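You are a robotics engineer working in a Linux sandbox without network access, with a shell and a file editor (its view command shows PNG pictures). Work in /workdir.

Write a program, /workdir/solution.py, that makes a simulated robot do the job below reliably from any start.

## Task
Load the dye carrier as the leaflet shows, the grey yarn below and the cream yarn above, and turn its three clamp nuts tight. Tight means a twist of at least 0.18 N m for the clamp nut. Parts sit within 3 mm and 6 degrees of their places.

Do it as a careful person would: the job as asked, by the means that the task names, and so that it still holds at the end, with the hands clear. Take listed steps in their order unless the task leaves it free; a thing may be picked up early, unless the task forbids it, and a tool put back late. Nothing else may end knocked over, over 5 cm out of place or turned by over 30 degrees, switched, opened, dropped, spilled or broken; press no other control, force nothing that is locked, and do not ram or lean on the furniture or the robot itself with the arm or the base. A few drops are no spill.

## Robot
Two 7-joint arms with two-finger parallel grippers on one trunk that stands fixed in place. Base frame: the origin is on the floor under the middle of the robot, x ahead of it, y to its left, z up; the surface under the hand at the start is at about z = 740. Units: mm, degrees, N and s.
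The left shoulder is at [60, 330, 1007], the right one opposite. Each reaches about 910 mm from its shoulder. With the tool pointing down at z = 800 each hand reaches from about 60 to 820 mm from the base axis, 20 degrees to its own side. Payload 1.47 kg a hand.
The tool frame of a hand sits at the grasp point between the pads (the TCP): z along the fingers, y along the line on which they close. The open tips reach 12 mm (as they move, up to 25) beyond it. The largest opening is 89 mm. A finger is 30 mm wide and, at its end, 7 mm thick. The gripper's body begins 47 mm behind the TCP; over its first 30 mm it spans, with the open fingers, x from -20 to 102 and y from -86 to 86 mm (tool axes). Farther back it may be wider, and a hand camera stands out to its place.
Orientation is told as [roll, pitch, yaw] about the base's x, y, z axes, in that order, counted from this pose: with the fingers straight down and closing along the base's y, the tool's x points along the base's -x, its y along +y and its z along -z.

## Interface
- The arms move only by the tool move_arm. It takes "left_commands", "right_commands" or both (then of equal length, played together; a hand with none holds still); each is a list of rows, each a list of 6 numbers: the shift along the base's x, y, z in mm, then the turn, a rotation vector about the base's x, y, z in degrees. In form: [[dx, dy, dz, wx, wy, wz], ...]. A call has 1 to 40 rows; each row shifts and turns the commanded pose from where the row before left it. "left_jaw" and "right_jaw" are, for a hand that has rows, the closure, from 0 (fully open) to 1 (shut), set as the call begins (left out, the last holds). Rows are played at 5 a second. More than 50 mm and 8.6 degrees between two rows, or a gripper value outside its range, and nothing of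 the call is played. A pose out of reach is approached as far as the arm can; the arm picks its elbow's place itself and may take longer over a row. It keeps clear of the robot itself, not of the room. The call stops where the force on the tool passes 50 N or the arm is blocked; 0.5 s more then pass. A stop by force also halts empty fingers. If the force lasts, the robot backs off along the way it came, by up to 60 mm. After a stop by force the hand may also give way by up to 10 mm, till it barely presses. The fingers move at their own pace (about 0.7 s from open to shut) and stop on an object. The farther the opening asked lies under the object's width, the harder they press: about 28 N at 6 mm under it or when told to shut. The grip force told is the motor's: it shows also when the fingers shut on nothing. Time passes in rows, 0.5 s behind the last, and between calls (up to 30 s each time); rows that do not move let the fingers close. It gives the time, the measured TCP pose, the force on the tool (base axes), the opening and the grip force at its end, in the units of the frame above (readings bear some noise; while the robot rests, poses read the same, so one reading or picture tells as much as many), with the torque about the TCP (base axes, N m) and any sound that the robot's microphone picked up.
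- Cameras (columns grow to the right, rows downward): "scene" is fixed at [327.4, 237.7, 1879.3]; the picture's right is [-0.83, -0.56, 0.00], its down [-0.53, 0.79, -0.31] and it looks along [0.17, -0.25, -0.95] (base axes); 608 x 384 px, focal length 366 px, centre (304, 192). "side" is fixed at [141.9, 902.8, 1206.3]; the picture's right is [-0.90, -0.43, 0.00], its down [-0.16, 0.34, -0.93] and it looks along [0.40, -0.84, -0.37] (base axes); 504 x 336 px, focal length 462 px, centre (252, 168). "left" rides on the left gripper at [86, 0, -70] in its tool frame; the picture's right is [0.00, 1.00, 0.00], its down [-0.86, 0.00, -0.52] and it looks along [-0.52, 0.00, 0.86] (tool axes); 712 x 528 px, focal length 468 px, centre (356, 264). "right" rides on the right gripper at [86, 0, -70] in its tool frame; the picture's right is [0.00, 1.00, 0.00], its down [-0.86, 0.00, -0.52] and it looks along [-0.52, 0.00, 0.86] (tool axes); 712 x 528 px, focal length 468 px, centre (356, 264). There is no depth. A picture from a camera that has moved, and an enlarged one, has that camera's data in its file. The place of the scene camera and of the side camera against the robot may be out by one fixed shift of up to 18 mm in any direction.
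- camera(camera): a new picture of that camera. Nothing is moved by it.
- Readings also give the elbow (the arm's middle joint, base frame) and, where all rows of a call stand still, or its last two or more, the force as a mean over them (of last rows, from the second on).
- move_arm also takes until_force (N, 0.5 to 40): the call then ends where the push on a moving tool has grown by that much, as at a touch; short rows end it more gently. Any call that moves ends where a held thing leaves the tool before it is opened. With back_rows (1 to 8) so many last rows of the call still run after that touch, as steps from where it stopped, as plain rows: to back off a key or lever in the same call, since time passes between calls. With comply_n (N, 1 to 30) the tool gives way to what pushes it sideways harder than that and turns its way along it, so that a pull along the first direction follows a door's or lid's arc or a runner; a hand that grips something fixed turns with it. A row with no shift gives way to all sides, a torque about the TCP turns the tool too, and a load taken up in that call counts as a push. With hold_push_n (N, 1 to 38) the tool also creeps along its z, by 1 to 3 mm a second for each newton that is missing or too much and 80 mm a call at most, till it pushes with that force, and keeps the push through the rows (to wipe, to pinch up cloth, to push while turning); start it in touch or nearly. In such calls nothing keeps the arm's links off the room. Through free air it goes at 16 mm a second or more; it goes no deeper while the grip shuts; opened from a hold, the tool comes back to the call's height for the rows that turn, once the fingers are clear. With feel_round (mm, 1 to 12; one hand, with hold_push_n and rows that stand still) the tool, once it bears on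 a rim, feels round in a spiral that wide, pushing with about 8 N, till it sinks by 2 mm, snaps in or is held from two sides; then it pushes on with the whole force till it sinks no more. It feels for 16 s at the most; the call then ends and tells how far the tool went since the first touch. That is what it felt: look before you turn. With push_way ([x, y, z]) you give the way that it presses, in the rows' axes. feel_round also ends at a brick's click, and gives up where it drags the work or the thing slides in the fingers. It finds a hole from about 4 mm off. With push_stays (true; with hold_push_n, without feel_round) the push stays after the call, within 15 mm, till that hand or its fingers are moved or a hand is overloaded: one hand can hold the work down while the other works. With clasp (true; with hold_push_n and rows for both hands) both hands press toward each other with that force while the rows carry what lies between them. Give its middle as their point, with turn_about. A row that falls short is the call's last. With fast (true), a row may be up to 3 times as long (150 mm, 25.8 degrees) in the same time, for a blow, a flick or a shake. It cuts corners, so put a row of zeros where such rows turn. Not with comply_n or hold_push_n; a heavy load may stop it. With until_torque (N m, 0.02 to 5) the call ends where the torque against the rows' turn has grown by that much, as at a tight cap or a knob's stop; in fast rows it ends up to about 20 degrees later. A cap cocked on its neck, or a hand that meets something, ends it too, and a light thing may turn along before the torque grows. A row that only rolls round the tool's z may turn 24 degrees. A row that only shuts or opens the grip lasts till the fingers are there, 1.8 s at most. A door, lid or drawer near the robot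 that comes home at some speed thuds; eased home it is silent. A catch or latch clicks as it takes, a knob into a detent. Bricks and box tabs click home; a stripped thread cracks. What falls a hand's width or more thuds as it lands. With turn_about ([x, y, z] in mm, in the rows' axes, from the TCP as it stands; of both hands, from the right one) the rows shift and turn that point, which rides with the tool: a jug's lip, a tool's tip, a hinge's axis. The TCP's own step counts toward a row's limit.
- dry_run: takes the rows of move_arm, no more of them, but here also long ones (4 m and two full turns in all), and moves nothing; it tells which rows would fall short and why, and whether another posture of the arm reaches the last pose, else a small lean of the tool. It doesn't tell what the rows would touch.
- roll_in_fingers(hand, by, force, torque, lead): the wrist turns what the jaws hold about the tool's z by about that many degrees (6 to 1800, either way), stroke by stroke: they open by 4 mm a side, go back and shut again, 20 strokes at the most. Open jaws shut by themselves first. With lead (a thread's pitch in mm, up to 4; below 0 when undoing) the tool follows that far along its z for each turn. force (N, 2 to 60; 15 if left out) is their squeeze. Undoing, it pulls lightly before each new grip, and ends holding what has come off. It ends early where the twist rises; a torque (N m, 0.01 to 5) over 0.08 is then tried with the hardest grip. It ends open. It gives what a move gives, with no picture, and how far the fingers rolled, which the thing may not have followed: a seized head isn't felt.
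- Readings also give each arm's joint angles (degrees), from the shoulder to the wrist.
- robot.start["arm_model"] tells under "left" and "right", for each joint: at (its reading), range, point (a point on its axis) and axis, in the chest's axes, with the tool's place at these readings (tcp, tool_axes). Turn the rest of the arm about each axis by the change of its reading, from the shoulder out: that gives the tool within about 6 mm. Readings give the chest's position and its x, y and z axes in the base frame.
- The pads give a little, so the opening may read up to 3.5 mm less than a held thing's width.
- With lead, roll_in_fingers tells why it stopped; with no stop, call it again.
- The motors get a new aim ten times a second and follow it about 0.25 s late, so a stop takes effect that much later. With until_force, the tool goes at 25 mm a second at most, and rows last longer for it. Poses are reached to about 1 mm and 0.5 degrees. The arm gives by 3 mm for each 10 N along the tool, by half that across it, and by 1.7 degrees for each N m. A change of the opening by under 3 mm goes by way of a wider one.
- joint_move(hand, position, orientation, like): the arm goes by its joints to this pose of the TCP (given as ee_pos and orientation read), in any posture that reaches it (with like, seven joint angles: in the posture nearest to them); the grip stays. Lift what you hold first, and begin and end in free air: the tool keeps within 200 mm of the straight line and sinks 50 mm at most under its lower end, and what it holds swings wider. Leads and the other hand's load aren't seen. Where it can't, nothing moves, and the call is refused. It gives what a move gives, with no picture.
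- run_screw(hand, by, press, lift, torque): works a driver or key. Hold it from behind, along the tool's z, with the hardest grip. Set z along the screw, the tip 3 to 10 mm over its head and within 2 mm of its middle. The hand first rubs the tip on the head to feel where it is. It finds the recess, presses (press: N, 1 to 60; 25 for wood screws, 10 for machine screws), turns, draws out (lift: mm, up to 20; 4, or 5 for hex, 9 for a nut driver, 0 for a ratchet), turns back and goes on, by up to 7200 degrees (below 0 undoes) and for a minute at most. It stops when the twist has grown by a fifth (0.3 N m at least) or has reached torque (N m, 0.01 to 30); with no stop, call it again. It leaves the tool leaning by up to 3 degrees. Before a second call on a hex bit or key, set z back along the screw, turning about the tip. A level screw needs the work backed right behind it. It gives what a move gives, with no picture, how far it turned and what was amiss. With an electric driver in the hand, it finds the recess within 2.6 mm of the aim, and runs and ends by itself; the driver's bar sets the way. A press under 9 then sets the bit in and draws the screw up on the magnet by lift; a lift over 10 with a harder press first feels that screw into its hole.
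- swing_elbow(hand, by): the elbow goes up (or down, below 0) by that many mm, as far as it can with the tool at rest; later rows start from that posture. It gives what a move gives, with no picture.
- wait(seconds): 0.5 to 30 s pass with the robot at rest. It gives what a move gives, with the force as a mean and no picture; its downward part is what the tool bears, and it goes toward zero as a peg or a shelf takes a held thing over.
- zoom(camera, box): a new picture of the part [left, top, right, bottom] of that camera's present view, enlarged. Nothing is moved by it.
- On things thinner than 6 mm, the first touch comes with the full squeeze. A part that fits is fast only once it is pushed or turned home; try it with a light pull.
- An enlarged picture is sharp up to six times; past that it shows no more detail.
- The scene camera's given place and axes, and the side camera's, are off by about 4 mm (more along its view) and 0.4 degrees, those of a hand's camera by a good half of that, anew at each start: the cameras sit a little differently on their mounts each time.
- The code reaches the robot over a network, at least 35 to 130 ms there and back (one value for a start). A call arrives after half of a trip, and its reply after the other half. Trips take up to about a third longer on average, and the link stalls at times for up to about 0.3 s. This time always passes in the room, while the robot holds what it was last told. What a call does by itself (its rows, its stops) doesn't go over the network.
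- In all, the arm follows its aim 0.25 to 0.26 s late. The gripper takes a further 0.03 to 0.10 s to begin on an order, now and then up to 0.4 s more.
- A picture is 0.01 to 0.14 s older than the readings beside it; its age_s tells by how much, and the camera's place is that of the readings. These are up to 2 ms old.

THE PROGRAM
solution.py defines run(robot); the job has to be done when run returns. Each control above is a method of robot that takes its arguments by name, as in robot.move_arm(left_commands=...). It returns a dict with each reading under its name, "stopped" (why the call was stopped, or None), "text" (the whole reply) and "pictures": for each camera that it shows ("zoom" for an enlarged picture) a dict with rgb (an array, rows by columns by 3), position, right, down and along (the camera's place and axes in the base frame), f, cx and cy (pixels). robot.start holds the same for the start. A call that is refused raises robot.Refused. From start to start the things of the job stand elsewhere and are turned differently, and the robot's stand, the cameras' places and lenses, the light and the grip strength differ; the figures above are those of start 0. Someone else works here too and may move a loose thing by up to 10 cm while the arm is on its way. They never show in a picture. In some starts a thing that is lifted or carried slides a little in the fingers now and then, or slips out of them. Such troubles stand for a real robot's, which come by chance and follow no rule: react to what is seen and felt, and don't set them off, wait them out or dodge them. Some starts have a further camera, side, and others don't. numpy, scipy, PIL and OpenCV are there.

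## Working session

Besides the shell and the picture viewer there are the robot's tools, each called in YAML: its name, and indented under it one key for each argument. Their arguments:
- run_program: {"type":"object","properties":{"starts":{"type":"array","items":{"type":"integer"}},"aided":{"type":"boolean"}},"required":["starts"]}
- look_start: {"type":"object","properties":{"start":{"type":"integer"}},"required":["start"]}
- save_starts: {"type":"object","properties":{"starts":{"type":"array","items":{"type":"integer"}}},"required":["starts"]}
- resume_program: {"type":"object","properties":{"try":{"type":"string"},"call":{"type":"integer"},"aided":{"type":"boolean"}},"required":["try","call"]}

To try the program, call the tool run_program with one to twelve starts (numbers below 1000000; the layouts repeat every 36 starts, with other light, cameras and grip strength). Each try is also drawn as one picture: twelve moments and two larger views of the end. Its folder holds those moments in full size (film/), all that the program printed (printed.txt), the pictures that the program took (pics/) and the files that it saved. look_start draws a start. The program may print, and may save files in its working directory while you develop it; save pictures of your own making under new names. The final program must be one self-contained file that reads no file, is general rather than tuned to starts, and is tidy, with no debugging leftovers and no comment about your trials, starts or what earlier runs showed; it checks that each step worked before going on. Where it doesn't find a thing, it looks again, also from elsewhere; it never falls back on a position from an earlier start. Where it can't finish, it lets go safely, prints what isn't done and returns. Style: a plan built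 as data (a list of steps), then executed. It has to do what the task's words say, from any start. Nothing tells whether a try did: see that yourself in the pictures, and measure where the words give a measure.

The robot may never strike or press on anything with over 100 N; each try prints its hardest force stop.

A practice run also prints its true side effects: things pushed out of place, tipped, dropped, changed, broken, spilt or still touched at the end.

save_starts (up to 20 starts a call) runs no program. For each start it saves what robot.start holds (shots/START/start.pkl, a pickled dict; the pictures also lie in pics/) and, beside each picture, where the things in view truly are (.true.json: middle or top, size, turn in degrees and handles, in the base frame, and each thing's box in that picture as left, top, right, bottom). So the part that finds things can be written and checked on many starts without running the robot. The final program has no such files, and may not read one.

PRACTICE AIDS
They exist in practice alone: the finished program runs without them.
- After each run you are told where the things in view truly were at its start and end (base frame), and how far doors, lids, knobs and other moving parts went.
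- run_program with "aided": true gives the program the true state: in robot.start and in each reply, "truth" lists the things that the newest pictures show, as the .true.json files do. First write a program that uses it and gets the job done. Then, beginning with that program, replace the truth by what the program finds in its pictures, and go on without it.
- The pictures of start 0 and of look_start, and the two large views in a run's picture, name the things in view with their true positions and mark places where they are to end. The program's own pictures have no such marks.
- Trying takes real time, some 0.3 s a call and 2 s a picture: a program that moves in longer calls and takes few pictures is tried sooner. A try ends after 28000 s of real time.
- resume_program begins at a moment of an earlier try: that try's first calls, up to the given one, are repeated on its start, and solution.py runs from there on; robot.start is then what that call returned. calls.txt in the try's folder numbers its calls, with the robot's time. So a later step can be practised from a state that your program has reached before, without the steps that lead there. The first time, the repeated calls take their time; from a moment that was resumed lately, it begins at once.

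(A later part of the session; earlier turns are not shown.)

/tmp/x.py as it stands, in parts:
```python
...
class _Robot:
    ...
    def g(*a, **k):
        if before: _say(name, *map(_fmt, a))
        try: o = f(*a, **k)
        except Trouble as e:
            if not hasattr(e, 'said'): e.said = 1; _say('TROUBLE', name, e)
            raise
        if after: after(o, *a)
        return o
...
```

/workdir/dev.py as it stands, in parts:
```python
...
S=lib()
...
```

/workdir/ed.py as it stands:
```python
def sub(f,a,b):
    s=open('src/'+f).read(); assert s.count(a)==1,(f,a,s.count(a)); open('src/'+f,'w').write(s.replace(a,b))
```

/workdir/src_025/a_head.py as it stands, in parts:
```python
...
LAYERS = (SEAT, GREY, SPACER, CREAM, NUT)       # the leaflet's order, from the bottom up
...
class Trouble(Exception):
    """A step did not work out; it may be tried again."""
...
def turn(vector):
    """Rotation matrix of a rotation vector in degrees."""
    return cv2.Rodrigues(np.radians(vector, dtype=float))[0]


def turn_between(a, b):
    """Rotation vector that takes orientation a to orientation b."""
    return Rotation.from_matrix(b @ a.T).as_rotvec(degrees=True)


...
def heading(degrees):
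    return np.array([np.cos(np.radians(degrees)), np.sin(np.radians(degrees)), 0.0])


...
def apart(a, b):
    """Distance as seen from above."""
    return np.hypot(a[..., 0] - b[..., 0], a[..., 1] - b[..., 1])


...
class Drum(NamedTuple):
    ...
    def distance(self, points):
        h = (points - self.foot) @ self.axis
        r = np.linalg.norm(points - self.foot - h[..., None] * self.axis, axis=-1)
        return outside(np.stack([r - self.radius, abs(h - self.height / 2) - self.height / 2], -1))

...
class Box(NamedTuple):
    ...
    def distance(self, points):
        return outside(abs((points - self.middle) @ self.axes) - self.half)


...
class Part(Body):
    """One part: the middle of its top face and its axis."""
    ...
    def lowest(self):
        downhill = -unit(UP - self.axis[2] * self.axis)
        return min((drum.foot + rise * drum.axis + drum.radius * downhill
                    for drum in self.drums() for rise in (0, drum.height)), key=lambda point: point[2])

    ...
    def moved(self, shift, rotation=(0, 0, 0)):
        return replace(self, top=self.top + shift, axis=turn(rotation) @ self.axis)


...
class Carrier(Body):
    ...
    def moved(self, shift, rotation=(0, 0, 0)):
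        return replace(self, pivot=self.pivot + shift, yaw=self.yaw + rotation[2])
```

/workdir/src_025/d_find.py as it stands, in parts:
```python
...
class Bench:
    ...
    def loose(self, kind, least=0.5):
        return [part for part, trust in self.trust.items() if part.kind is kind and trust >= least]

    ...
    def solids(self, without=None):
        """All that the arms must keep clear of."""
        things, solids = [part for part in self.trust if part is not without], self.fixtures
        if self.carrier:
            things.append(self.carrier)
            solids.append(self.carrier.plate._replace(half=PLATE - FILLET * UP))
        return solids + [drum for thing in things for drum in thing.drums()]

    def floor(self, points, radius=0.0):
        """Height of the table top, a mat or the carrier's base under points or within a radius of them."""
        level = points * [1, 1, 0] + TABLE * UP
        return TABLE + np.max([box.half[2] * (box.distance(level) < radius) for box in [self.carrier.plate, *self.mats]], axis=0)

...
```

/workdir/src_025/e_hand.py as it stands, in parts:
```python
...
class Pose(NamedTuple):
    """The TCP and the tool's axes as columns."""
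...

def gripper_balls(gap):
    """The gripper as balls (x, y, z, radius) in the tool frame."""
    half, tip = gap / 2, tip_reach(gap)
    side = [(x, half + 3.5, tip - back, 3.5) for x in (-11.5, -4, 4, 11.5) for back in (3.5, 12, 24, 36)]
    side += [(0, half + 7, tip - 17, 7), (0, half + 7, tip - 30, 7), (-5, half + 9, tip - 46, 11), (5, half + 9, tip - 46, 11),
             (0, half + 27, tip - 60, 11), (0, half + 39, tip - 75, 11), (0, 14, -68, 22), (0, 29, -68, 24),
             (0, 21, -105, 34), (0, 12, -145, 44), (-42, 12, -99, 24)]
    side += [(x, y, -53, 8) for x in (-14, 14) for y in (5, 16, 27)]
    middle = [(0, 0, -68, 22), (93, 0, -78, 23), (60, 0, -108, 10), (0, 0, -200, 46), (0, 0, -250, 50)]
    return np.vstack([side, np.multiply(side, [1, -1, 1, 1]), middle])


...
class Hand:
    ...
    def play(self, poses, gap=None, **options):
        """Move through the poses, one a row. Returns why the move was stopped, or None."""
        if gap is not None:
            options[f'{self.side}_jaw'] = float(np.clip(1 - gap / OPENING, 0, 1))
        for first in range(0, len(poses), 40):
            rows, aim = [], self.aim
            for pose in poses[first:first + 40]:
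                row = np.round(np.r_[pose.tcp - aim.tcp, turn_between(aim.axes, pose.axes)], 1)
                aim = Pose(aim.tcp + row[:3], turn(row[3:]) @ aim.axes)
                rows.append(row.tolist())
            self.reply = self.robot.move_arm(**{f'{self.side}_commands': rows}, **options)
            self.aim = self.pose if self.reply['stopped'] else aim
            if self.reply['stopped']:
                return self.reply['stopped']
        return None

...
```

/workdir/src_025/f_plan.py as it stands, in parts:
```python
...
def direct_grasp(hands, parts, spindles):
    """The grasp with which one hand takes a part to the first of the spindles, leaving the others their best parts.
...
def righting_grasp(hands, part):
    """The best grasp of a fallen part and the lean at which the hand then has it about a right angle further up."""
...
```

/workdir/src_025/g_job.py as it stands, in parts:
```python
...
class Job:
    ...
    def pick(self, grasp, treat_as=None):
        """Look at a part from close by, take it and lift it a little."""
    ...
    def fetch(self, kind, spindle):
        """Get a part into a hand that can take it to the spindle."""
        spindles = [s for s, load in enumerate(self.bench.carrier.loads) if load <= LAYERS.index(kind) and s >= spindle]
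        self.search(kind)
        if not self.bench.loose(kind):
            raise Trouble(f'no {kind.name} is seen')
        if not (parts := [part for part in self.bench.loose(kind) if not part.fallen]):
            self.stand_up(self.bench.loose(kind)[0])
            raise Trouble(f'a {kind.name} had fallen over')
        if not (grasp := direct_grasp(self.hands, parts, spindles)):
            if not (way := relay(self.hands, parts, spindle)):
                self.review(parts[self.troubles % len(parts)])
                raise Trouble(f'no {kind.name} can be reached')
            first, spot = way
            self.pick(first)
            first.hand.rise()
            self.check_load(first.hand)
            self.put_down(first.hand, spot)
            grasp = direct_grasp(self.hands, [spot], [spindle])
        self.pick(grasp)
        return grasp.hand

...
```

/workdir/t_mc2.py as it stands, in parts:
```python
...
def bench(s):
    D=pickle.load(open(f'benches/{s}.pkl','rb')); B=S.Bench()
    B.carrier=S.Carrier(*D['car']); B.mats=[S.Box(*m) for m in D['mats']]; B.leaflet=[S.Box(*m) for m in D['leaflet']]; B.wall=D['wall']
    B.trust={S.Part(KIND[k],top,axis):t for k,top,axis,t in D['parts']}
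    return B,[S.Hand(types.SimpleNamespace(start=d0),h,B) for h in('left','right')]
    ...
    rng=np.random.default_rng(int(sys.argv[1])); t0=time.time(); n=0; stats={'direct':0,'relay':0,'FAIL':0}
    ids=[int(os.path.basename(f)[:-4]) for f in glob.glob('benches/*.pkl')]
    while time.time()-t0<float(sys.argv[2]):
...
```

run_program:
  starts: [43,45,46]

```text
start 43: the program ran to its end; ended at 617 s after 308 calls; force stops 0; side effects: dye cream is still touched; picture: runs/026_start43/film.png
truly, at the start (base frame, mm): dye carrier middle [686.0, 107.0, 809.0], turned -59.0 degrees; grey yarn package middle [836.0, 452.0, 761.0], turned 100.0 degrees; grey yarn package middle [461.0, -38.0, 761.0], turned -3.0 degrees; grey yarn package middle [660.0, 407.0, 770.0], turned -119.0 degrees; cream yarn package middle [413.0, 222.0, 761.0], turned 111.0 degrees; cream yarn package middle [503.0, 199.0, 761.0], turned 66.0 degrees; cream yarn package middle [486.0, 108.0, 761.0], turned -82.0 degrees; steel seat middle [435.0, -206.0, 746.0], turned 81.0 degrees; red spacer middle [621.0, -351.0, 753.0], turned -109.0 degrees; steel seat middle [703.0, -352.0, 755.0], turned -113.0 degrees; red spacer middle [544.0, -257.0, 753.0], turned 16.0 degrees; steel seat middle [460.0, -370.0, 755.0], turned 29.0 degrees; red spacer middle [544.0, -451.0, 744.0], turned 87.0 degrees; clamp nut middle [591.0, -176.0, 759.0], turned 158.0 degrees; clamp nut middle [580.0, -93.0, 750.0], turned -42.0 degrees; clamp nut middle [819.0, -283.0, 750.0], turned -96.0 degrees
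truly, at the end (base frame, mm): dye carrier middle [686.0, 107.0, 809.0], turned -59.0 degrees; grey yarn package middle [836.0, 452.0, 761.0], turned 100.0 degrees; grey yarn package middle [470.0, -67.0, 761.0], turned 120.0 degrees; grey yarn package middle [660.0, 407.0, 770.0], turned -119.0 degrees; cream yarn package middle [412.0, 224.0, 977.0], turned 110.0 degrees; cream yarn package middle [503.0, 199.0, 761.0], turned 66.0 degrees; cream yarn package middle [486.0, 108.0, 761.0], turned -82.0 degrees; steel seat middle [435.0, -206.0, 746.0], turned 81.0 degrees; red spacer middle [621.0, -351.0, 753.0], turned -109.0 degrees; steel seat middle [703.0, -352.0, 755.0], turned -113.0 degrees; red spacer middle [544.0, -257.0, 753.0], turned 16.0 degrees; steel seat middle [460.0, -370.0, 755.0], turned 29.0 degrees; red spacer middle [544.0, -451.0, 744.0], turned 87.0 degrees; clamp nut middle [614.0, -202.0, 759.0], turned -84.0 degrees; clamp nut middle [580.0, -93.0, 750.0], turned -42.0 degrees; clamp nut middle [819.0, -283.0, 750.0], turned -96.0 degrees
laid grey [480.8  -25.28 767.85][-0.1   1.   -0.01] 90.5
grey yarn package [np.float64(0.0), np.float64(0.0), np.float64(90.5)]
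grey yarn package [np.float64(0.0), np.float64(0.0), np.float64(0.0)]
laid clamp[ 599.39 -213.47  764.74][-0.7  -0.68 -0.23] 103.1
laid clamp[ 612.27 -195.98  749.4 ][-0.    0.02 -1.  ] 179.1
clamp nut [np.float64(0.0), np.float64(0.0), np.float64(179.1)]
clamp nut [np.float64(0.0), np.float64(0.0), np.float64(102.1)]
clamp nut [np.float64(0.0), np.float64(0.0), np.float64(0.0)]
Trouble with "lay": row 9 steps farther than a row can; nothing moved
Trouble with "lay": row 9 steps farther than a row can; nothing moved
Trouble with "lay": row 9 steps farther than a row can; nothing moved
Trouble with "take the hands away": row 9 steps farther than a row can; nothing moved
Trouble with "take the hands away": row 9 steps farther than a row can; nothing moved
Trouble with "take the hands away": row 9 steps farther than a row can; nothing moved
Not done: lay; up; take the hands away

start 45: the program crashed; ended at 353 s after 146 calls; force stops 0; side effects: none; picture: runs/026_start45/film.png
truly, at the start (base frame, mm): dye carrier middle [599.0, 71.0, 809.0], turned 37.0 degrees; grey yarn package middle [670.0, 528.0, 761.0], turned 89.0 degrees; grey yarn package middle [430.0, 499.0, 761.0], turned 146.0 degrees; grey yarn package middle [575.0, 455.0, 770.0], turned 124.0 degrees; cream yarn package middle [809.0, 329.0, 761.0], turned -101.0 degrees; cream yarn package middle [411.0, 200.0, 761.0], turned 127.0 degrees; cream yarn package middle [406.0, 69.0, 761.0], turned 3.0 degrees; steel seat middle [519.0, -251.0, 755.0], turned 175.0 degrees; red spacer middle [555.0, -465.0, 744.0], turned 67.0 degrees; steel seat middle [475.0, -101.0, 746.0], turned 107.0 degrees; red spacer middle [433.0, -391.0, 753.0], turned -71.0 degrees; steel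 seat middle [748.0, -340.0, 746.0], turned -105.0 degrees; red spacer middle [646.0, -470.0, 744.0], turned -147.0 degrees; clamp nut middle [405.0, -37.0, 750.0], turned 124.0 degrees; clamp nut middle [593.0, -125.0, 750.0], turned 133.0 degrees; clamp nut middle [584.0, -343.0, 759.0], turned -35.0 degrees
truly, at the end (base frame, mm): dye carrier middle [599.0, 71.0, 809.0], turned 37.0 degrees; grey yarn package middle [670.0, 528.0, 761.0], turned 89.0 degrees; grey yarn package middle [461.0, 539.0, 761.0], turned -19.0 degrees; grey yarn package middle [575.0, 455.0, 770.0], turned 124.0 degrees; cream yarn package middle [809.0, 329.0, 761.0], turned -101.0 degrees; cream yarn package middle [411.0, 200.0, 761.0], turned 127.0 degrees; cream yarn package middle [406.0, 69.0, 761.0], turned 3.0 degrees; steel seat middle [519.0, -251.0, 755.0], turned 175.0 degrees; red spacer middle [555.0, -465.0, 744.0], turned 67.0 degrees; steel seat middle [475.0, -101.0, 746.0], turned 107.0 degrees; red spacer middle [433.0, -391.0, 753.0], turned -71.0 degrees; steel seat middle [748.0, -340.0, 746.0], turned -105.0 degrees; red spacer middle [646.0, -470.0, 744.0], turned -147.0 degrees; clamp nut middle [417.0, -52.0, 758.0], turned 76.0 degrees; clamp nut middle [593.0, -125.0, 750.0], turned 133.0 degrees; clamp nut middle [584.0, -343.0, 759.0], turned -35.0 degrees
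laid grey [439.18 544.48 767.47][-0.3   0.95 -0.  ] 90.2
grey yarn package [np.float64(0.0), np.float64(0.0), np.float64(90.2)]
grey yarn package [np.float64(0.0), np.float64(0.0), np.float64(0.0)]
laid clamp[408.07 -56.1  755.26][-0.84 -0.48 -0.25] 104.7
Traceback (most recent call last):
  File "solution.py", line 1807, in run
    _run(_Robot(robot))
    ~~~~^^^^^^^^^^^^^^^
  File "solution.py", line 1733, in run
    while to_do and attempt(job, to_do[0], robot.Refused):
                    ~~~~~~~^^^^^^^^^^^^^^^^^^^^^^^^^^^^^^
  File "solution.py", line 1722, in attempt
    step.skill(job, *step.arguments)
    ~~~~~~~~~~^^^^^^^^^^^^^^^^^^^^^^
  File "solution.py", line 1818, in _lay
    g, last = min(opts, key=lambda o: o[0].cost)
              ~~~^^^^^^^^^^^^^^^^^^^^^^^^^^^^^^^
ValueError: min() iterable argument is empty

start 46: the program crashed; ended at 369 s after 182 calls; force stops 0; side effects: none; picture: runs/026_start46/film.png
truly, at the start (base frame, mm): dye carrier middle [581.0, 72.0, 809.0], turned 80.0 degrees; grey yarn package middle [750.0, 333.0, 766.0], turned 103.0 degrees; grey yarn package middle [466.0, 107.0, 761.0], turned 21.0 degrees; grey yarn package middle [718.0, 170.0, 761.0], turned 177.0 degrees; cream yarn package middle [607.0, 351.0, 770.0], turned -35.0 degrees; cream yarn package middle [764.0, 497.0, 766.0], turned 95.0 degrees; cream yarn package middle [504.0, 567.0, 767.0], turned -138.0 degrees; steel seat middle [435.0, 231.0, 746.0], turned 13.0 degrees; red spacer middle [810.0, -252.0, 744.0], turned -155.0 degrees; steel seat middle [496.0, -143.0, 755.0], turned 146.0 degrees; red spacer middle [499.0, -237.0, 753.0], turned -52.0 degrees; steel seat middle [713.0, -4.0, 746.0], turned -97.0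 degrees; red spacer middle [702.0, -440.0, 744.0], turned 92.0 degrees; clamp nut middle [777.0, 26.0, 750.0], turned 59.0 degrees; clamp nut middle [498.0, -392.0, 750.0], turned -33.0 degrees; clamp nut middle [598.0, -288.0, 759.0], turned -96.0 degrees
truly, at the end (base frame, mm): dye carrier middle [581.0, 72.0, 809.0], turned 80.0 degrees; grey yarn package middle [750.0, 333.0, 766.0], turned 103.0 degrees; grey yarn package middle [470.0, 99.0, 761.0], turned 83.0 degrees; grey yarn package middle [718.0, 170.0, 761.0], turned 177.0 degrees; cream yarn package middle [607.0, 351.0, 770.0], turned -35.0 degrees; cream yarn package middle [764.0, 497.0, 766.0], turned 95.0 degrees; cream yarn package middle [504.0, 567.0, 767.0], turned -138.0 degrees; steel seat middle [435.0, 231.0, 746.0], turned 13.0 degrees; red spacer middle [810.0, -252.0, 744.0], turned -155.0 degrees; steel seat middle [496.0, -143.0, 755.0], turned 146.0 degrees; red spacer middle [499.0, -237.0, 753.0], turned -52.0 degrees; steel seat middle [713.0, -4.0, 746.0], turned -97.0 degrees; red spacer middle [702.0, -440.0, 744.0], turned 92.0 degrees; clamp nut middle [777.0, 26.0, 750.0], turned 59.0 degrees; clamp nut middle [513.0, -414.0, 758.0], turned 144.0 degrees; clamp nut middle [598.0, -288.0, 759.0], turned -96.0 degrees
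laid grey [489.93 113.61 767.48][ 0.98  0.21 -0.  ] 90.2
grey yarn package [np.float64(0.0), np.float64(12.0), np.float64(90.2)]
Trouble with "up": something is in the way of the right hand
grey yarn package [np.float64(0.0), np.float64(12.0), np.float64(89.7)]
grey yarn package [np.float64(0.0), np.float64(12.0), np.float64(0.0)]
laid clamp[ 511.17 -403.48  754.78][-0.13  0.96 -0.25] 104.6
Traceback (most recent call last):
  File "solution.py", line 1807, in run
    _run(_Robot(robot))
    ~~~~^^^^^^^^^^^^^^^
  File "solution.py", line 1733, in run
    while to_do and attempt(job, to_do[0], robot.Refused):
                    ~~~~~~~^^^^^^^^^^^^^^^^^^^^^^^^^^^^^^
  File "solution.py", line 1722, in attempt
    step.skill(job, *step.arguments)
    ~~~~~~~~~~^^^^^^^^^^^^^^^^^^^^^^
  File "solution.py", line 1818, in _lay
    g, last = min(opts, key=lambda o: o[0].cost)
              ~~~^^^^^^^^^^^^^^^^^^^^^^^^^^^^^^^
ValueError: min() iterable argument is empty
```

```bash
cd /workdir && python3 - <<'E'
from ed import sub
sub('e_hand.py','''def gripper_balls(gap):''','''def in_rows(start, poses):
    """The poses, with more between them wherever a step is too long for one row."""
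    for pose in poses:
        shift, rotation = pose.tcp - start.tcp, turn_between(start.axes, pose.axes)
        count = int(max(np.linalg.norm(shift) / 49, np.linalg.norm(rotation) / 8.3)) + 1
        yield from (Pose(start.tcp + t * shift, turn(t * rotation) @ start.axes) for t in np.arange(1, count + 1) / count)
        start = pose


def gripper_balls(gap):''')
sub('e_hand.py','''        for first in range(0, len(poses), 40):
''','''        poses = list(in_rows(self.aim, poses))
        for first in range(0, len(poses), 40):
''')
E
cat > t_mc3.py <<'E'
from t_mc2 import *
rng=np.random.default_rng(int(sys.argv[1])); t0=time.time(); from collections import Counter; stats=Counter()
ids=[int(os.path.basename(f)[:-4]) for f in glob.glob('benches/*.pkl')]
while time.time()-t0<float(sys.argv[2]):
    s=rng.choice(ids); B,H=bench(s); layer=rng.choice([1,3,4,4]); kind=S.LAYERS[layer]; sp=rng.integers(3)
    B.carrier.loads=[layer+1 if i<sp else layer for i in range(3)]
    same=B.loose(kind); p=same[rng.integers(len(same))]
    for q in B.parts:
        if S.LAYERS.index(q.kind)<layer or q is p: del B.trust[q]
    t=rng.uniform(0,.7); xy=p.top*(1-t)+B.carrier.pivot*t+rng.uniform(0,50)*S.heading(rng.uniform(0,360))
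    tilt=rng.choice([104,104,180]) if kind.flange else 90
    ax=S.turn(tilt*S.heading(rng.uniform(0,360)))@S.UP
    q=S.Part(kind,xy,ax); q=q.moved((B.floor(xy)-q.lowest[2])*S.UP)
    room=min(o.distance(q.middle) for o in B.solids())-30
    if room<0: continue
    B.trust[q]=.8
    try: g,last=S.righting_grasp(H,q); r='ok' if g.cost<12 else 'dear'
    except S.Trouble: r='FAIL'
    stats[kind.name[:5],tilt,r]+=1
    if r=='FAIL': print(s,kind.name,tilt,q.top.round(),q.axis,'room',round(room),'car',round(S.apart(B.carrier.pivot,q.top)),'reach',round(min(S.apart(h.shoulder,q.top) for h in H)),flush=True)
print(sorted(stats.items()))
E
OMP_NUM_THREADS=1 python3 t_mc3.py 1 60 | sed 's/np.int64//g' | tail -40
```

```text
35 cream yarn package 90 [708.  55. 766.] [ 0.49  0.87 -0.  ] room 1 car 118 reach 704
4 grey yarn package 90 [422.  44. 766.] [-0.38  0.92 -0.  ] room 8 car 108 reach 461
33 clamp nut 104 [ 720. -560.  756.] [ 0.04 -0.97 -0.24] room 55 car 607 reach 699
1 clamp nut 104 [ 741. -126.  756.] [-0.61  0.76 -0.24] room 3 car 161 reach 711
[(('clamp', (104), 'FAIL'), 2), (('clamp', (104), 'dear'), 3), (('clamp', (104), 'ok'), 67), (('clamp', (180), 'ok'), 31), (('cream', 90, 'FAIL'), 1), (('cream', 90, 'dear'), 1), (('cream', 90, 'ok'), 54), (('grey ', 90, 'FAIL'), 1), (('grey ', 90, 'dear'), 1), (('grey ', 90, 'ok'), 37)]
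```

```bash
cd /workdir && python3 - <<'E'
from ed import sub
sub('g_job.py','''            grasp = direct_grasp(self.hands, [spot], [spindle])
        self.pick(grasp)
''','''            if not (grasp := direct_grasp(self.hands, [spot], [spindle])):
                raise Trouble(f'the {kind.name} is still out of reach')
        self.pick(grasp)
''')
E
./build.sh x_log.py; python3 undef.py; awk 'length>130' src/*.py | wc -l;  awk 'length>125' src/*.py | wc -l; awk 'length>120' src/*.py | wc -l
```

```text
unused {'_JOB'}
unused methods []
1
7
25
```

run_program:
  starts: [105,108,71,73,74,75,76,77,78,79,80,81]

```text
start 105: the program ran to its end; ended at 1428 s after 785 calls; force stops 0; side effects: none; picture: runs/027_start105/film.png
truly, at the start (base frame, mm): dye carrier middle [680.0, 45.0, 809.0], turned 173.0 degrees; grey yarn package middle [795.0, 228.0, 768.0], turned -113.0 degrees; grey yarn package middle [712.0, 234.0, 770.0], turned -175.0 degrees; grey yarn package middle [490.0, 380.0, 767.0], turned 0.0 degrees; cream yarn package middle [766.0, -82.0, 761.0], turned -102.0 degrees; cream yarn package middle [620.0, 303.0, 770.0], turned -169.0 degrees; cream yarn package middle [578.0, -71.0, 761.0], turned -118.0 degrees; steel seat middle [489.0, -58.0, 746.0], turned 168.0 degrees; red spacer middle [512.0, -158.0, 744.0], turned 72.0 degrees; steel seat middle [688.0, -451.0, 755.0], turned -112.0 degrees; red spacer middle [726.0, -271.0, 753.0], turned 90.0 degrees; steel seat middle [532.0, -365.0, 755.0], turned -71.0 degrees; red spacer middle [589.0, -208.0, 744.0], turned -107.0 degrees; clamp nut middle [724.0, -540.0, 750.0], turned 63.0 degrees; clamp nut middle [799.0, -156.0, 750.0], turned 7.0 degrees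; clamp nut middle [669.0, -139.0, 750.0], turned 36.0 degrees
truly, at the end (base frame, mm): dye carrier middle [680.0, 46.0, 809.0], turned 173.0 degrees; grey yarn package middle [763.0, 36.0, 798.0], turned -150.0 degrees; grey yarn package middle [679.0, 46.0, 798.0], turned 121.0 degrees; grey yarn package middle [596.0, 56.0, 798.0], turned -43.0 degrees; cream yarn package middle [764.0, 36.0, 849.0], turned -96.0 degrees; cream yarn package middle [680.0, 46.0, 849.0], turned -139.0 degrees; cream yarn package middle [595.0, 56.0, 849.0], turned -111.0 degrees; steel seat middle [679.0, 46.0, 770.0], turned 142.0 degrees; red spacer middle [680.0, 46.0, 823.0], turned 30.0 degrees; steel seat middle [763.0, 36.0, 770.0], turned -74.0 degrees; red spacer middle [595.0, 56.0, 823.0], turned 120.0 degrees; steel seat middle [595.0, 56.0, 770.0], turned -50.0 degrees; red spacer middle [764.0, 36.0, 823.0], turned -77.0 degrees; clamp nut middle [595.0, 55.0, 880.0], turned -54.0 degrees; clamp nut middle [680.0, 46.0, 880.0], turned 142.0 degrees; clamp nut middle [764.0, 36.0, 880.0], turned 150.0 degrees
Trouble with "put a grey yarn package on spindle 3": the grey yarn package is not seen on its spindle
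Trouble with "put a cream yarn package on spindle 2": a cream yarn package is not where it was
Done.

start 108: the program ran to its end; ended at 1360 s after 698 calls; force stops 0; side effects: none; picture: runs/027_start108/film.png
truly, at the start (base frame, mm): dye carrier middle [513.0, -37.0, 809.0], turned -12.0 degrees; grey yarn package middle [645.0, 509.0, 766.0], turned -62.0 degrees; grey yarn package middle [537.0, 148.0, 761.0], turned 41.0 degrees; grey yarn package middle [418.0, 190.0, 761.0], turned -118.0 degrees; cream yarn package middle [702.0, 410.0, 767.0], turned 176.0 degrees; cream yarn package middle [503.0, 286.0, 770.0], turned 18.0 degrees; cream yarn package middle [593.0, 255.0, 767.0], turned 175.0 degrees; steel seat middle [380.0, -300.0, 751.0], turned -142.0 degrees; red spacer middle [690.0, -78.0, 744.0], turned -9.0 degrees; steel seat middle [553.0, -482.0, 746.0], turned -146.0 degrees; red spacer middle [584.0, -257.0, 753.0], turned -138.0 degrees; steel seat middle [399.0, -363.0, 755.0], turned -19.0 degrees; red spacer middle [456.0, -219.0, 753.0], turned -91.0 degrees; clamp nut middle [802.0, -320.0, 750.0], turned -123.0 degrees; clamp nut middle [707.0, 103.0, 750.0], turned 20.0 degrees; clamp nut middle [393.0, -465.0, 750.0], turned -175.0 degrees
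truly, at the end (base frame, mm): dye carrier middle [513.0, -37.0, 809.0], turned -12.0 degrees; grey yarn package middle [430.0, -20.0, 798.0], turned -132.0 degrees; grey yarn package middle [597.0, -55.0, 798.0], turned 21.0 degrees; grey yarn package middle [513.0, -36.0, 798.0], turned -149.0 degrees; cream yarn package middle [430.0, -20.0, 849.0], turned 155.0 degrees; cream yarn package middle [597.0, -55.0, 849.0], turned -13.0 degrees; cream yarn package middle [513.0, -37.0, 849.0], turned 142.0 degrees; steel seat middle [513.0, -37.0, 770.0], turned 159.0 degrees; red spacer middle [431.0, -20.0, 823.0], turned 11.0 degrees; steel seat middle [597.0, -55.0, 770.0], turned -73.0 degrees; red spacer middle [597.0, -54.0, 823.0], turned -121.0 degrees; steel seat middle [431.0, -20.0, 770.0], turned 24.0 degrees; red spacer middle [514.0, -37.0, 823.0], turned -75.0 degrees; clamp nut middle [513.0, -37.0, 880.0], turned 101.0 degrees; clamp nut middle [597.0, -54.0, 880.0], turned -145.0 degrees; clamp nut middle [430.0, -19.0, 880.0], turned 68.0 degrees
Trouble with "put a cream yarn package on spindle 3": the left hand did not get to its place
Done.

start 71: the program ran to its end; ended at 1431 s after 730 calls; force stops 0; side effects: none; picture: runs/027_start71/film.png
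truly, at the start (base frame, mm): dye carrier middle [625.0, -29.0, 809.0], turned -90.0 degrees; grey yarn package middle [661.0, 367.0, 770.0], turned 3.0 degrees; grey yarn package middle [553.0, 372.0, 770.0], turned 129.0 degrees; grey yarn package middle [499.0, 270.0, 770.0], turned -43.0 degrees; cream yarn package middle [796.0, 220.0, 761.0], turned 44.0 degrees; cream yarn package middle [492.0, 131.0, 761.0], turned -87.0 degrees; cream yarn package middle [722.0, 103.0, 761.0], turned 161.0 degrees; steel seat middle [535.0, -32.0, 746.0], turned 51.0 degrees; red spacer middle [429.0, -420.0, 744.0], turned 77.0 degrees; steel seat middle [789.0, -185.0, 746.0], turned -163.0 degrees; red spacer middle [561.0, -481.0, 751.0], turned -19.0 degrees; steel seat middle [491.0, -139.0, 746.0], turned -111.0 degrees; red spacer middle [724.0, -488.0, 750.0], turned 47.0 degrees; clamp nut middle [735.0, -96.0, 750.0], turned -63.0 degrees; clamp nut middle [473.0, 52.0, 750.0], turned -175.0 degrees; clamp nut middle [624.0, -249.0, 759.0], turned 91.0 degrees
truly, at the end (base frame, mm): dye carrier middle [624.0, -28.0, 809.0], turned -90.0 degrees; grey yarn package middle [623.0, -113.0, 798.0], turned -41.0 degrees; grey yarn package middle [623.0, -29.0, 798.0], turned 131.0 degrees; grey yarn package middle [623.0, 57.0, 798.0], turned -59.0 degrees; cream yarn package middle [623.0, -29.0, 849.0], turned 26.0 degrees; cream yarn package middle [623.0, -114.0, 849.0], turned -120.0 degrees; cream yarn package middle [623.0, 57.0, 849.0], turned 155.0 degrees; steel seat middle [624.0, 57.0, 770.0], turned 162.0 degrees; red spacer middle [624.0, -29.0, 823.0], turned 80.0 degrees; steel seat middle [623.0, -113.0, 770.0], turned -165.0 degrees;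 red spacer middle [623.0, 57.0, 823.0], turned 95.0 degrees; steel seat middle [624.0, -29.0, 770.0], turned -112.0 degrees; red spacer middle [623.0, -114.0, 823.0], turned 150.0 degrees; clamp nut middle [623.0, -113.0, 880.0], turned 95.0 degrees; clamp nut middle [624.0, 57.0, 880.0], turned 34.0 degrees; clamp nut middle [624.0, -28.0, 880.0], turned -60.0 degrees
Trouble with "put a grey yarn package on spindle 2": a grey yarn package is not where it was
Trouble with "put a red spacer on spindle 2": the right hand was stopped: stopped in row 2 (right hand): the held thing left the tool; t
Done.

start 73: the program ran to its end; ended at 1378 s after 705 calls; force stops 0; side effects: none; picture: runs/027_start73/film.png
truly, at the start (base frame, mm): dye carrier middle [638.0, -4.0, 809.0], turned -94.0 degrees; grey yarn package middle [753.0, 40.0, 761.0], turned -17.0 degrees; grey yarn package middle [497.0, 141.0, 761.0], turned -75.0 degrees; grey yarn package middle [757.0, 161.0, 761.0], turned 136.0 degrees; cream yarn package middle [568.0, 491.0, 761.0], turned 21.0 degrees; cream yarn package middle [479.0, 473.0, 766.0], turned -120.0 degrees; cream yarn package middle [506.0, 47.0, 761.0], turned -176.0 degrees; steel seat middle [471.0, -102.0, 746.0], turned -41.0 degrees; red spacer middle [446.0, -174.0, 744.0], turned -69.0 degrees; steel seat middle [706.0, -345.0, 755.0], turned -121.0 degrees; red spacer middle [492.0, -524.0, 744.0], turned 85.0 degrees; steel seat middle [719.0, -522.0, 746.0], turned -176.0 degrees; red spacer middle [646.0, -522.0, 744.0], turned -20.0 degrees; clamp nut middle [735.0, -183.0, 750.0], turned -44.0 degrees; clamp nut middle [847.0, -416.0, 750.0], turned 103.0 degrees; clamp nut middle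 [778.0, -87.0, 750.0], turned -149.0 degrees
truly, at the end (base frame, mm): dye carrier middle [638.0, -4.0, 809.0], turned -94.0 degrees; grey yarn package middle [631.0, -89.0, 798.0], turned -22.0 degrees; grey yarn package middle [643.0, 81.0, 798.0], turned -80.0 degrees; grey yarn package middle [638.0, -4.0, 798.0], turned 128.0 degrees; cream yarn package middle [638.0, -4.0, 849.0], turned -80.0 degrees; cream yarn package middle [644.0, 81.0, 849.0], turned -173.0 degrees; cream yarn package middle [631.0, -90.0, 849.0], turned 177.0 degrees; steel seat middle [643.0, 81.0, 770.0], turned -10.0 degrees; red spacer middle [644.0, 81.0, 823.0], turned -50.0 degrees; steel seat middle [631.0, -88.0, 770.0], turned -89.0 degrees; red spacer middle [631.0, -89.0, 823.0], turned 137.0 degrees; steel seat middle [638.0, -4.0, 770.0], turned -117.0 degrees; red spacer middle [638.0, -4.0, 823.0], turned 35.0 degrees; clamp nut middle [638.0, -4.0, 880.0], turned 118.0 degrees; clamp nut middle [644.0, 81.0, 880.0], turned -83.0 degrees; clamp nut middle [631.0, -89.0, 880.0], turned 32.0 degrees
Trouble with "put a grey yarn package on spindle 2": a grey yarn package is not where it was
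Done.

start 74: the program ran to its end; ended at 1362 s after 695 calls; force stops 0; side effects: none; picture: runs/027_start74/film.png
truly, at the start (base frame, mm): dye carrier middle [575.0, 147.0, 809.0], turned -78.0 degrees; grey yarn package middle [720.0, 209.0, 761.0], turned 65.0 degrees; grey yarn package middle [460.0, 234.0, 761.0], turned -95.0 degrees; grey yarn package middle [649.0, 563.0, 761.0], turned -88.0 degrees; cream yarn package middle [665.0, 463.0, 770.0], turned -139.0 degrees; cream yarn package middle [504.0, 461.0, 770.0], turned -99.0 degrees; cream yarn package middle [579.0, 348.0, 770.0], turned -64.0 degrees; steel seat middle [743.0, -176.0, 753.0], turned -120.0 degrees; red spacer middle [769.0, -73.0, 744.0], turned -172.0 degrees; steel seat middle [453.0, -75.0, 746.0], turned 131.0 degrees; red spacer middle [455.0, 58.0, 744.0], turned 140.0 degrees; steel seat middle [894.0, -195.0, 746.0], turned 67.0 degrees; red spacer middle [638.0, -71.0, 744.0], turned -47.0 degrees; clamp nut middle [686.0, -267.0, 759.0], turned -142.0 degrees; clamp nut middle [643.0, -417.0, 750.0], turned 99.0 degrees; clamp nut middle [733.0, 46.0, 750.0], turned -174.0 degrees
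truly, at the end (base frame, mm): dye carrier middle [574.0, 147.0, 809.0], turned -78.0 degrees; grey yarn package middle [574.0, 148.0, 798.0], turned 60.0 degrees; grey yarn package middle [557.0, 231.0, 798.0], turned -151.0 degrees; grey yarn package middle [591.0, 64.0, 798.0], turned -141.0 degrees; cream yarn package middle [591.0, 64.0, 849.0], turned 178.0 degrees; cream yarn package middle [574.0, 147.0, 849.0], turned -126.0 degrees; cream yarn package middle [557.0, 231.0, 849.0], turned -80.0 degrees; steel seat middle [591.0, 64.0, 770.0], turned -92.0 degrees; red spacer middle [574.0, 147.0, 823.0], turned -163.0 degrees; steel seat middle [556.0, 231.0, 770.0], turned 164.0 degrees; red spacer middle [557.0, 231.0, 823.0], turned 161.0 degrees; red spacer middle [591.0, 64.0, 823.0], turned -81.0 degrees; clamp nut middle [592.0, 64.0, 880.0], turned 90.0 degrees; clamp nut middle [574.0, 147.0, 880.0], turned -60.0 degrees; clamp nut middle [557.0, 230.0, 880.0], turned 36.0 degrees; yarn package board middle [570.0, 402.0, 744.0], turned -88.0 degrees
Done.

start 75: the program ran to its end; ended at 1545 s after 788 calls; force stops 0; side effects: none; picture: runs/027_start75/film.png
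truly, at the start (base frame, mm): dye carrier middle [506.0, 55.0, 809.0], turned 140.0 degrees; grey yarn package middle [584.0, 302.0, 770.0], turned -167.0 degrees; grey yarn package middle [484.0, 479.0, 761.0], turned 29.0 degrees; grey yarn package middle [659.0, 443.0, 761.0], turned 153.0 degrees; cream yarn package middle [415.0, 266.0, 770.0], turned 153.0 degrees; cream yarn package middle [324.0, 224.0, 766.0], turned -14.0 degrees; cream yarn package middle [750.0, 288.0, 761.0], turned -44.0 degrees; steel seat middle [311.0, -119.0, 746.0], turned -36.0 degrees; red spacer middle [551.0, -175.0, 750.0], turned -110.0 degrees; steel seat middle [317.0, -376.0, 746.0], turned 76.0 degrees; red spacer middle [554.0, -274.0, 753.0], turned 67.0 degrees; steel seat middle [423.0, -487.0, 746.0], turned -66.0 degrees; red spacer middle [384.0, -137.0, 744.0], turned -5.0 degrees; clamp nut middle [412.0, -399.0, 759.0], turned 11.0 degrees; clamp nut middle [351.0, -245.0, 757.0], turned -64.0 degrees; clamp nut middle [630.0, -390.0, 759.0], turned -102.0 degrees
truly, at the end (base frame, mm): dye carrier middle [506.0, 55.0, 809.0], turned 140.0 degrees; grey yarn package middle [442.0, 110.0, 798.0], turned 166.0 degrees; grey yarn package middle [571.0, -1.0, 798.0], turned -24.0 degrees; grey yarn package middle [506.0, 56.0, 798.0], turned 110.0 degrees; cream yarn package middle [442.0, 109.0, 849.0], turned 135.0 degrees; cream yarn package middle [571.0, 0.0, 849.0], turned -56.0 degrees; cream yarn package middle [507.0, 55.0, 849.0], turned -75.0 degrees; steel seat middle [506.0, 55.0, 770.0], turned 2.0 degrees; red spacer middle [506.0, 55.0, 823.0], turned -78.0 degrees; steel seat middle [442.0, 110.0, 770.0], turned -99.0 degrees; red spacer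 middle [571.0, 1.0, 823.0], turned 84.0 degrees; steel seat middle [571.0, 0.0, 770.0], turned -5.0 degrees; red spacer middle [442.0, 110.0, 823.0], turned 25.0 degrees; clamp nut middle [506.0, 55.0, 880.0], turned -106.0 degrees; clamp nut middle [441.0, 110.0, 880.0], turned -150.0 degrees; clamp nut middle [571.0, 0.0, 880.0], turned 125.0 degrees
Trouble with "put a steel seat on spindle 2": the fingers did not close on the steel seat
Done.

start 76: the program ran to its end; ended at 1436 s after 725 calls; force stops 0; side effects: none; picture: runs/027_start76/film.png
truly, at the start (base frame, mm): dye carrier middle [515.0, -10.0, 809.0], turned -90.0 degrees; grey yarn package middle [614.0, 137.0, 761.0], turned -30.0 degrees; grey yarn package middle [413.0, 117.0, 761.0], turned -22.0 degrees; grey yarn package middle [506.0, 294.0, 770.0], turned -76.0 degrees; cream yarn package middle [626.0, 327.0, 770.0], turned 144.0 degrees; cream yarn package middle [637.0, 439.0, 766.0], turned -124.0 degrees; cream yarn package middle [373.0, -7.0, 761.0], turned 7.0 degrees; steel seat middle [320.0, -88.0, 746.0], turned -153.0 degrees; red spacer middle [403.0, -99.0, 744.0], turned -104.0 degrees; steel seat middle [640.0, -121.0, 746.0], turned 95.0 degrees; red spacer middle [623.0, -200.0, 751.0], turned 13.0 degrees; steel seat middle [490.0, -178.0, 746.0], turned 32.0 degrees; red spacer middle [377.0, -207.0, 753.0], turned -165.0 degrees; clamp nut middle [626.0, -501.0, 750.0], turned -132.0 degrees; clamp nut middle [330.0, -386.0, 750.0], turned 121.0 degrees; clamp nut middle [673.0, -295.0, 750.0], turned 175.0 degrees
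truly, at the end (base frame, mm): dye carrier middle [515.0, -10.0, 809.0], turned -90.0 degrees; grey yarn package middle [516.0, 75.0, 798.0], turned -37.0 degrees; grey yarn package middle [516.0, -10.0, 798.0], turned -42.0 degrees; grey yarn package middle [515.0, -95.0, 798.0], turned -120.0 degrees; cream yarn package middle [516.0, -10.0, 849.0], turned 108.0 degrees; cream yarn package middle [515.0, -94.0, 849.0], turned 180.0 degrees; cream yarn package middle [516.0, 75.0, 849.0], turned 21.0 degrees; steel seat middle [516.0, 75.0, 770.0], turned -124.0 degrees; red spacer middle [516.0, -95.0, 823.0], turned -101.0 degrees; steel seat middle [515.0, -10.0, 770.0], turned 70.0 degrees; red spacer middle [516.0, -10.0, 823.0], turned -16.0 degrees; steel seat middle [515.0, -94.0, 770.0], turned -38.0 degrees; red spacer middle [516.0, 75.0, 823.0], turned -97.0 degrees; clamp nut middle [515.0, -10.0, 880.0], turned 130.0 degrees; clamp nut middle [515.0, 75.0, 880.0], turned 132.0 degrees; clamp nut middle [515.0, -95.0, 880.0], turned 38.0 degrees
Trouble with "put a steel seat on spindle 2": the right hand was stopped: stopped in row 14 (right hand): the held thing left the tool; 
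Trouble with "put a cream yarn package on spindle 2": the right hand was stopped: stopped in row 5 (right hand): the held thing left the tool; t
Done.

start 77: the program ran to its end; ended at 1502 s after 812 calls; force stops 0; side effects: none; picture: runs/027_start77/film.png
truly, at the start (base frame, mm): dye carrier middle [610.0, -7.0, 809.0], turned 10.0 degrees; grey yarn package middle [634.0, 119.0, 761.0], turned 3.0 degrees; grey yarn package middle [391.0, 266.0, 765.0], turned -153.0 degrees; grey yarn package middle [610.0, 413.0, 761.0], turned -160.0 degrees; cream yarn package middle [629.0, 256.0, 770.0], turned 179.0 degrees; cream yarn package middle [514.0, 119.0, 761.0], turned 12.0 degrees; cream yarn package middle [725.0, 151.0, 761.0], turned 6.0 degrees; steel seat middle [423.0, 81.0, 746.0], turned -84.0 degrees; red spacer middle [732.0, -241.0, 744.0], turned -102.0 degrees; steel seat middle [606.0, -159.0, 746.0], turned -30.0 degrees; red spacer middle [469.0, -569.0, 744.0], turned 78.0 degrees; steel seat middle [378.0, -398.0, 746.0], turned 21.0 degrees; red spacer middle [464.0, -337.0, 753.0], turned 94.0 degrees; clamp nut middle [583.0, -243.0, 755.0], turned 67.0 degrees; clamp nut middle [416.0, -204.0, 750.0], turned -48.0 degrees; clamp nut middle [694.0, -485.0, 757.0], turned -18.0 degrees
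truly, at the end (base frame, mm): dye carrier middle [609.0, -8.0, 809.0], turned 10.0 degrees; grey yarn package middle [609.0, -8.0, 798.0], turned -3.0 degrees; grey yarn package middle [692.0, 7.0, 798.0], turned -50.0 degrees; grey yarn package middle [525.0, -22.0, 798.0], turned 159.0 degrees; cream yarn package middle [609.0, -8.0, 849.0], turned 161.0 degrees; cream yarn package middle [526.0, -23.0, 849.0], turned -10.0 degrees; cream yarn package middle [693.0, 7.0, 849.0], turned 23.0 degrees; steel seat middle [609.0, -7.0, 770.0], turned -106.0 degrees; red spacer middle [692.0, 7.0, 823.0], turned -84.0 degrees; steel seat middle [526.0, -22.0, 770.0], turned -5.0 degrees; red spacer middle [609.0, -7.0, 823.0], turned 133.0 degrees; steel seat middle [693.0, 7.0, 770.0], turned -144.0 degrees; red spacer middle [525.0, -22.0, 823.0], turned 124.0 degrees; clamp nut middle [526.0, -23.0, 880.0], turned -82.0 degrees; clamp nut middle [609.0, -8.0, 880.0], turned 175.0 degrees; clamp nut middle [693.0, 7.0, 880.0], turned 161.0 degrees
Trouble with "put a clamp nut on spindle 3": the right hand was stopped: stopped in row 5 (right hand): the held thing left the tool; t
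Trouble with "put a clamp nut on spindle 3": a clamp nut had fallen over
Done.

start 78: the program ran to its end; ended at 1432 s after 737 calls; force stops 0; side effects: none; picture: runs/027_start78/film.png
truly, at the start (base frame, mm): dye carrier middle [551.0, -10.0, 809.0], turned 178.0 degrees; grey yarn package middle [467.0, 124.0, 761.0], turned -121.0 degrees; grey yarn package middle [447.0, 293.0, 766.0], turned 122.0 degrees; grey yarn package middle [659.0, 123.0, 761.0], turned 109.0 degrees; cream yarn package middle [818.0, 297.0, 761.0], turned 4.0 degrees; cream yarn package middle [757.0, 64.0, 761.0], turned 76.0 degrees; cream yarn package middle [539.0, 538.0, 761.0], turned 25.0 degrees; steel seat middle [707.0, -456.0, 746.0], turned -105.0 degrees; red spacer middle [771.0, -292.0, 744.0], turned -106.0 degrees; steel seat middle [553.0, -194.0, 755.0], turned -180.0 degrees; red spacer middle [817.0, -391.0, 744.0], turned -17.0 degrees; steel seat middle [516.0, -107.0, 746.0], turned -21.0 degrees; red spacer middle [448.0, -237.0, 752.0], turned 64.0 degrees; clamp nut middle [718.0, -99.0, 750.0], turned 156.0 degrees; clamp nut middle [591.0, -460.0, 750.0], turned -91.0 degrees; clamp nut middle [680.0, -223.0, 759.0], turned -69.0 degrees
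truly, at the end (base frame, mm): dye carrier middle [551.0, -11.0, 809.0], turned 178.0 degrees; grey yarn package middle [635.0, -14.0, 798.0], turned -138.0 degrees; grey yarn package middle [551.0, -10.0, 798.0], turned 92.0 degrees; grey yarn package middle [465.0, -7.0, 798.0], turned 89.0 degrees; cream yarn package middle [550.0, -10.0, 849.0], turned -26.0 degrees; cream yarn package middle [635.0, -13.0, 849.0], turned 70.0 degrees; cream yarn package middle [465.0, -7.0, 849.0], turned -44.0 degrees; steel seat middle [636.0, -13.0, 770.0], turned -47.0 degrees; red spacer middle [550.0, -11.0, 823.0], turned -75.0 degrees; steel seat middle [551.0, -11.0, 770.0], turned -158.0 degrees; red spacer middle [635.0, -14.0, 823.0], turned 14.0 degrees; steel seat middle [466.0, -8.0, 770.0], turned -14.0 degrees; red spacer middle [466.0, -8.0, 823.0], turned 124.0 degrees; clamp nut middle [551.0, -11.0, 880.0], turned -1.0 degrees; clamp nut middle [466.0, -8.0, 880.0], turned 180.0 degrees; clamp nut middle [636.0, -13.0, 880.0], turned 144.0 degrees
Done.

start 79: the program ran to its end; ended at 1387 s after 727 calls; force stops 0; side effects: none; picture: runs/027_start79/film.png
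truly, at the start (base frame, mm): dye carrier middle [686.0, 107.0, 809.0], turned -59.0 degrees; grey yarn package middle [836.0, 452.0, 761.0], turned 100.0 degrees; grey yarn package middle [461.0, -38.0, 761.0], turned -3.0 degrees; grey yarn package middle [660.0, 407.0, 770.0], turned -119.0 degrees; cream yarn package middle [413.0, 222.0, 761.0], turned 111.0 degrees; cream yarn package middle [503.0, 199.0, 761.0], turned 66.0 degrees; cream yarn package middle [486.0, 108.0, 761.0], turned -82.0 degrees; steel seat middle [435.0, -206.0, 746.0], turned 81.0 degrees; red spacer middle [621.0, -351.0, 753.0], turned -109.0 degrees; steel seat middle [703.0, -352.0, 755.0], turned -113.0 degrees; red spacer middle [544.0, -257.0, 753.0], turned 16.0 degrees; steel seat middle [460.0, -370.0, 755.0], turned 29.0 degrees; red spacer middle [544.0, -451.0, 744.0], turned 87.0 degrees; clamp nut middle [591.0, -176.0, 759.0], turned 158.0 degrees; clamp nut middle [580.0, -93.0, 750.0], turned -42.0 degrees; clamp nut middle [819.0, -283.0, 750.0], turned -96.0 degrees
truly, at the end (base frame, mm): dye carrier middle [686.0, 106.0, 809.0], turned -59.0 degrees; grey yarn package middle [730.0, 34.0, 798.0], turned 58.0 degrees; grey yarn package middle [687.0, 107.0, 798.0], turned -15.0 degrees; grey yarn package middle [643.0, 179.0, 798.0], turned -148.0 degrees; cream yarn package middle [643.0, 179.0, 849.0], turned 107.0 degrees; cream yarn package middle [686.0, 106.0, 849.0], turned 30.0 degrees; cream yarn package middle [730.0, 33.0, 849.0], turned -148.0 degrees; steel seat middle [643.0, 179.0, 770.0], turned 78.0 degrees; red spacer middle [730.0, 33.0, 823.0], turned -78.0 degrees; steel seat middle [730.0, 33.0, 770.0], turned -78.0 degrees; red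 spacer middle [687.0, 106.0, 823.0], turned 94.0 degrees; steel seat middle [686.0, 106.0, 770.0], turned 169.0 degrees; red spacer middle [643.0, 179.0, 823.0], turned -155.0 degrees; clamp nut middle [642.0, 179.0, 880.0], turned 26.0 degrees; clamp nut middle [686.0, 106.0, 880.0], turned 169.0 degrees; clamp nut middle [730.0, 34.0, 880.0], turned 36.0 degrees
Done.

start 80: the program ran to its end; ended at 1359 s after 670 calls; force stops 0; side effects: none; picture: runs/027_start80/film.png
truly, at the start (base frame, mm): dye carrier middle [506.0, 135.0, 809.0], turned -168.0 degrees; grey yarn package middle [607.0, 452.0, 770.0], turned 85.0 degrees; grey yarn package middle [611.0, 558.0, 761.0], turned 12.0 degrees; grey yarn package middle [447.0, 490.0, 770.0], turned 109.0 degrees; cream yarn package middle [711.0, 204.0, 761.0], turned -101.0 degrees; cream yarn package middle [411.0, 277.0, 766.0], turned -94.0 degrees; cream yarn package middle [753.0, 425.0, 761.0], turned 24.0 degrees; steel seat middle [698.0, -108.0, 752.0], turned -21.0 degrees; red spacer middle [425.0, -431.0, 744.0], turned 74.0 degrees; steel seat middle [542.0, -54.0, 746.0], turned 139.0 degrees; red spacer middle [396.0, -108.0, 751.0], turned -78.0 degrees; steel seat middle [796.0, -350.0, 746.0], turned -117.0 degrees; red spacer middle [412.0, 8.0, 744.0], turned -14.0 degrees; clamp nut middle [551.0, -345.0, 759.0], turned 127.0 degrees; clamp nut middle [632.0, -1.0, 750.0], turned -9.0 degrees; clamp nut middle [814.0, -253.0, 750.0], turned 123.0 degrees
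truly, at the end (base frame, mm): dye carrier middle [506.0, 137.0, 809.0], turned -167.0 degrees; grey yarn package middle [422.0, 117.0, 798.0], turned 45.0 degrees; grey yarn package middle [506.0, 136.0, 798.0], turned -42.0 degrees; grey yarn package middle [588.0, 155.0, 798.0], turned 70.0 degrees; cream yarn package middle [506.0, 136.0, 849.0], turned -81.0 degrees; cream yarn package middle [589.0, 154.0, 849.0], turned -95.0 degrees; cream yarn package middle [422.0, 118.0, 849.0], turned -16.0 degrees; steel seat middle [506.0, 136.0, 770.0], turned 19.0 degrees; red spacer middle [505.0, 136.0, 823.0], turned 154.0 degrees; steel seat middle [589.0, 155.0, 770.0], turned 166.0 degrees; red spacer middle [589.0, 155.0, 823.0], turned -57.0 degrees; steel seat middle [422.0, 118.0, 770.0], turned -69.0 degrees; red spacer middle [423.0, 117.0, 823.0], turned 4.0 degrees; clamp nut middle [506.0, 137.0, 880.0], turned 7.0 degrees; clamp nut middle [589.0, 155.0, 880.0], turned -157.0 degrees; clamp nut middle [423.0, 118.0, 880.0], turned 9.0 degrees
Trouble with "put a clamp nut on spindle 3": the clamp nut is not seen on its spindle
Done.

start 81: the program ran to its end; ended at 1400 s after 717 calls; force stops 0; side effects: none; picture: runs/027_start81/film.png
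truly, at the start (base frame, mm): dye carrier middle [599.0, 71.0, 809.0], turned 37.0 degrees; grey yarn package middle [670.0, 528.0, 761.0], turned 89.0 degrees; grey yarn package middle [430.0, 499.0, 761.0], turned 146.0 degrees; grey yarn package middle [575.0, 455.0, 770.0], turned 124.0 degrees; cream yarn package middle [809.0, 329.0, 761.0], turned -101.0 degrees; cream yarn package middle [411.0, 200.0, 761.0], turned 127.0 degrees; cream yarn package middle [406.0, 69.0, 761.0], turned 3.0 degrees; steel seat middle [519.0, -251.0, 755.0], turned 175.0 degrees; red spacer middle [555.0, -465.0, 744.0], turned 67.0 degrees; steel seat middle [475.0, -101.0, 746.0], turned 107.0 degrees; red spacer middle [433.0, -391.0, 753.0], turned -71.0 degrees; steel seat middle [748.0, -340.0, 746.0], turned -105.0 degrees; red spacer middle [646.0, -470.0, 744.0], turned -147.0 degrees; clamp nut middle [405.0, -37.0, 750.0], turned 124.0 degrees; clamp nut middle [593.0, -125.0, 750.0], turned 133.0 degrees; clamp nut middle [584.0, -343.0, 759.0], turned -35.0 degrees
truly, at the end (base frame, mm): dye carrier middle [598.0, 71.0, 809.0], turned 37.0 degrees; grey yarn package middle [667.0, 123.0, 798.0], turned 51.0 degrees; grey yarn package middle [598.0, 72.0, 798.0], turned 92.0 degrees; grey yarn package middle [530.0, 21.0, 798.0], turned 80.0 degrees; cream yarn package middle [530.0, 20.0, 849.0], turned -107.0 degrees; cream yarn package middle [667.0, 122.0, 849.0], turned 135.0 degrees; cream yarn package middle [599.0, 72.0, 849.0], turned 34.0 degrees; steel seat middle [598.0, 72.0, 770.0], turned 170.0 degrees; red spacer middle [598.0, 72.0, 823.0], turned 121.0 degrees; steel seat middle [666.0, 122.0, 770.0], turned 165.0 degrees; red spacer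 middle [530.0, 21.0, 823.0], turned -38.0 degrees; steel seat middle [531.0, 21.0, 770.0], turned -85.0 degrees; red spacer middle [667.0, 122.0, 823.0], turned -78.0 degrees; clamp nut middle [667.0, 122.0, 880.0], turned -12.0 degrees; clamp nut middle [530.0, 21.0, 880.0], turned -55.0 degrees; clamp nut middle [598.0, 71.0, 880.0], turned -175.0 degrees
Trouble with "put a steel seat on spindle 3": the fingers did not close on the steel seat
Trouble with "put a red spacer on spindle 1": the right hand was stopped: stopped in row 4 (right hand): the held thing left the tool; t
Done.
```

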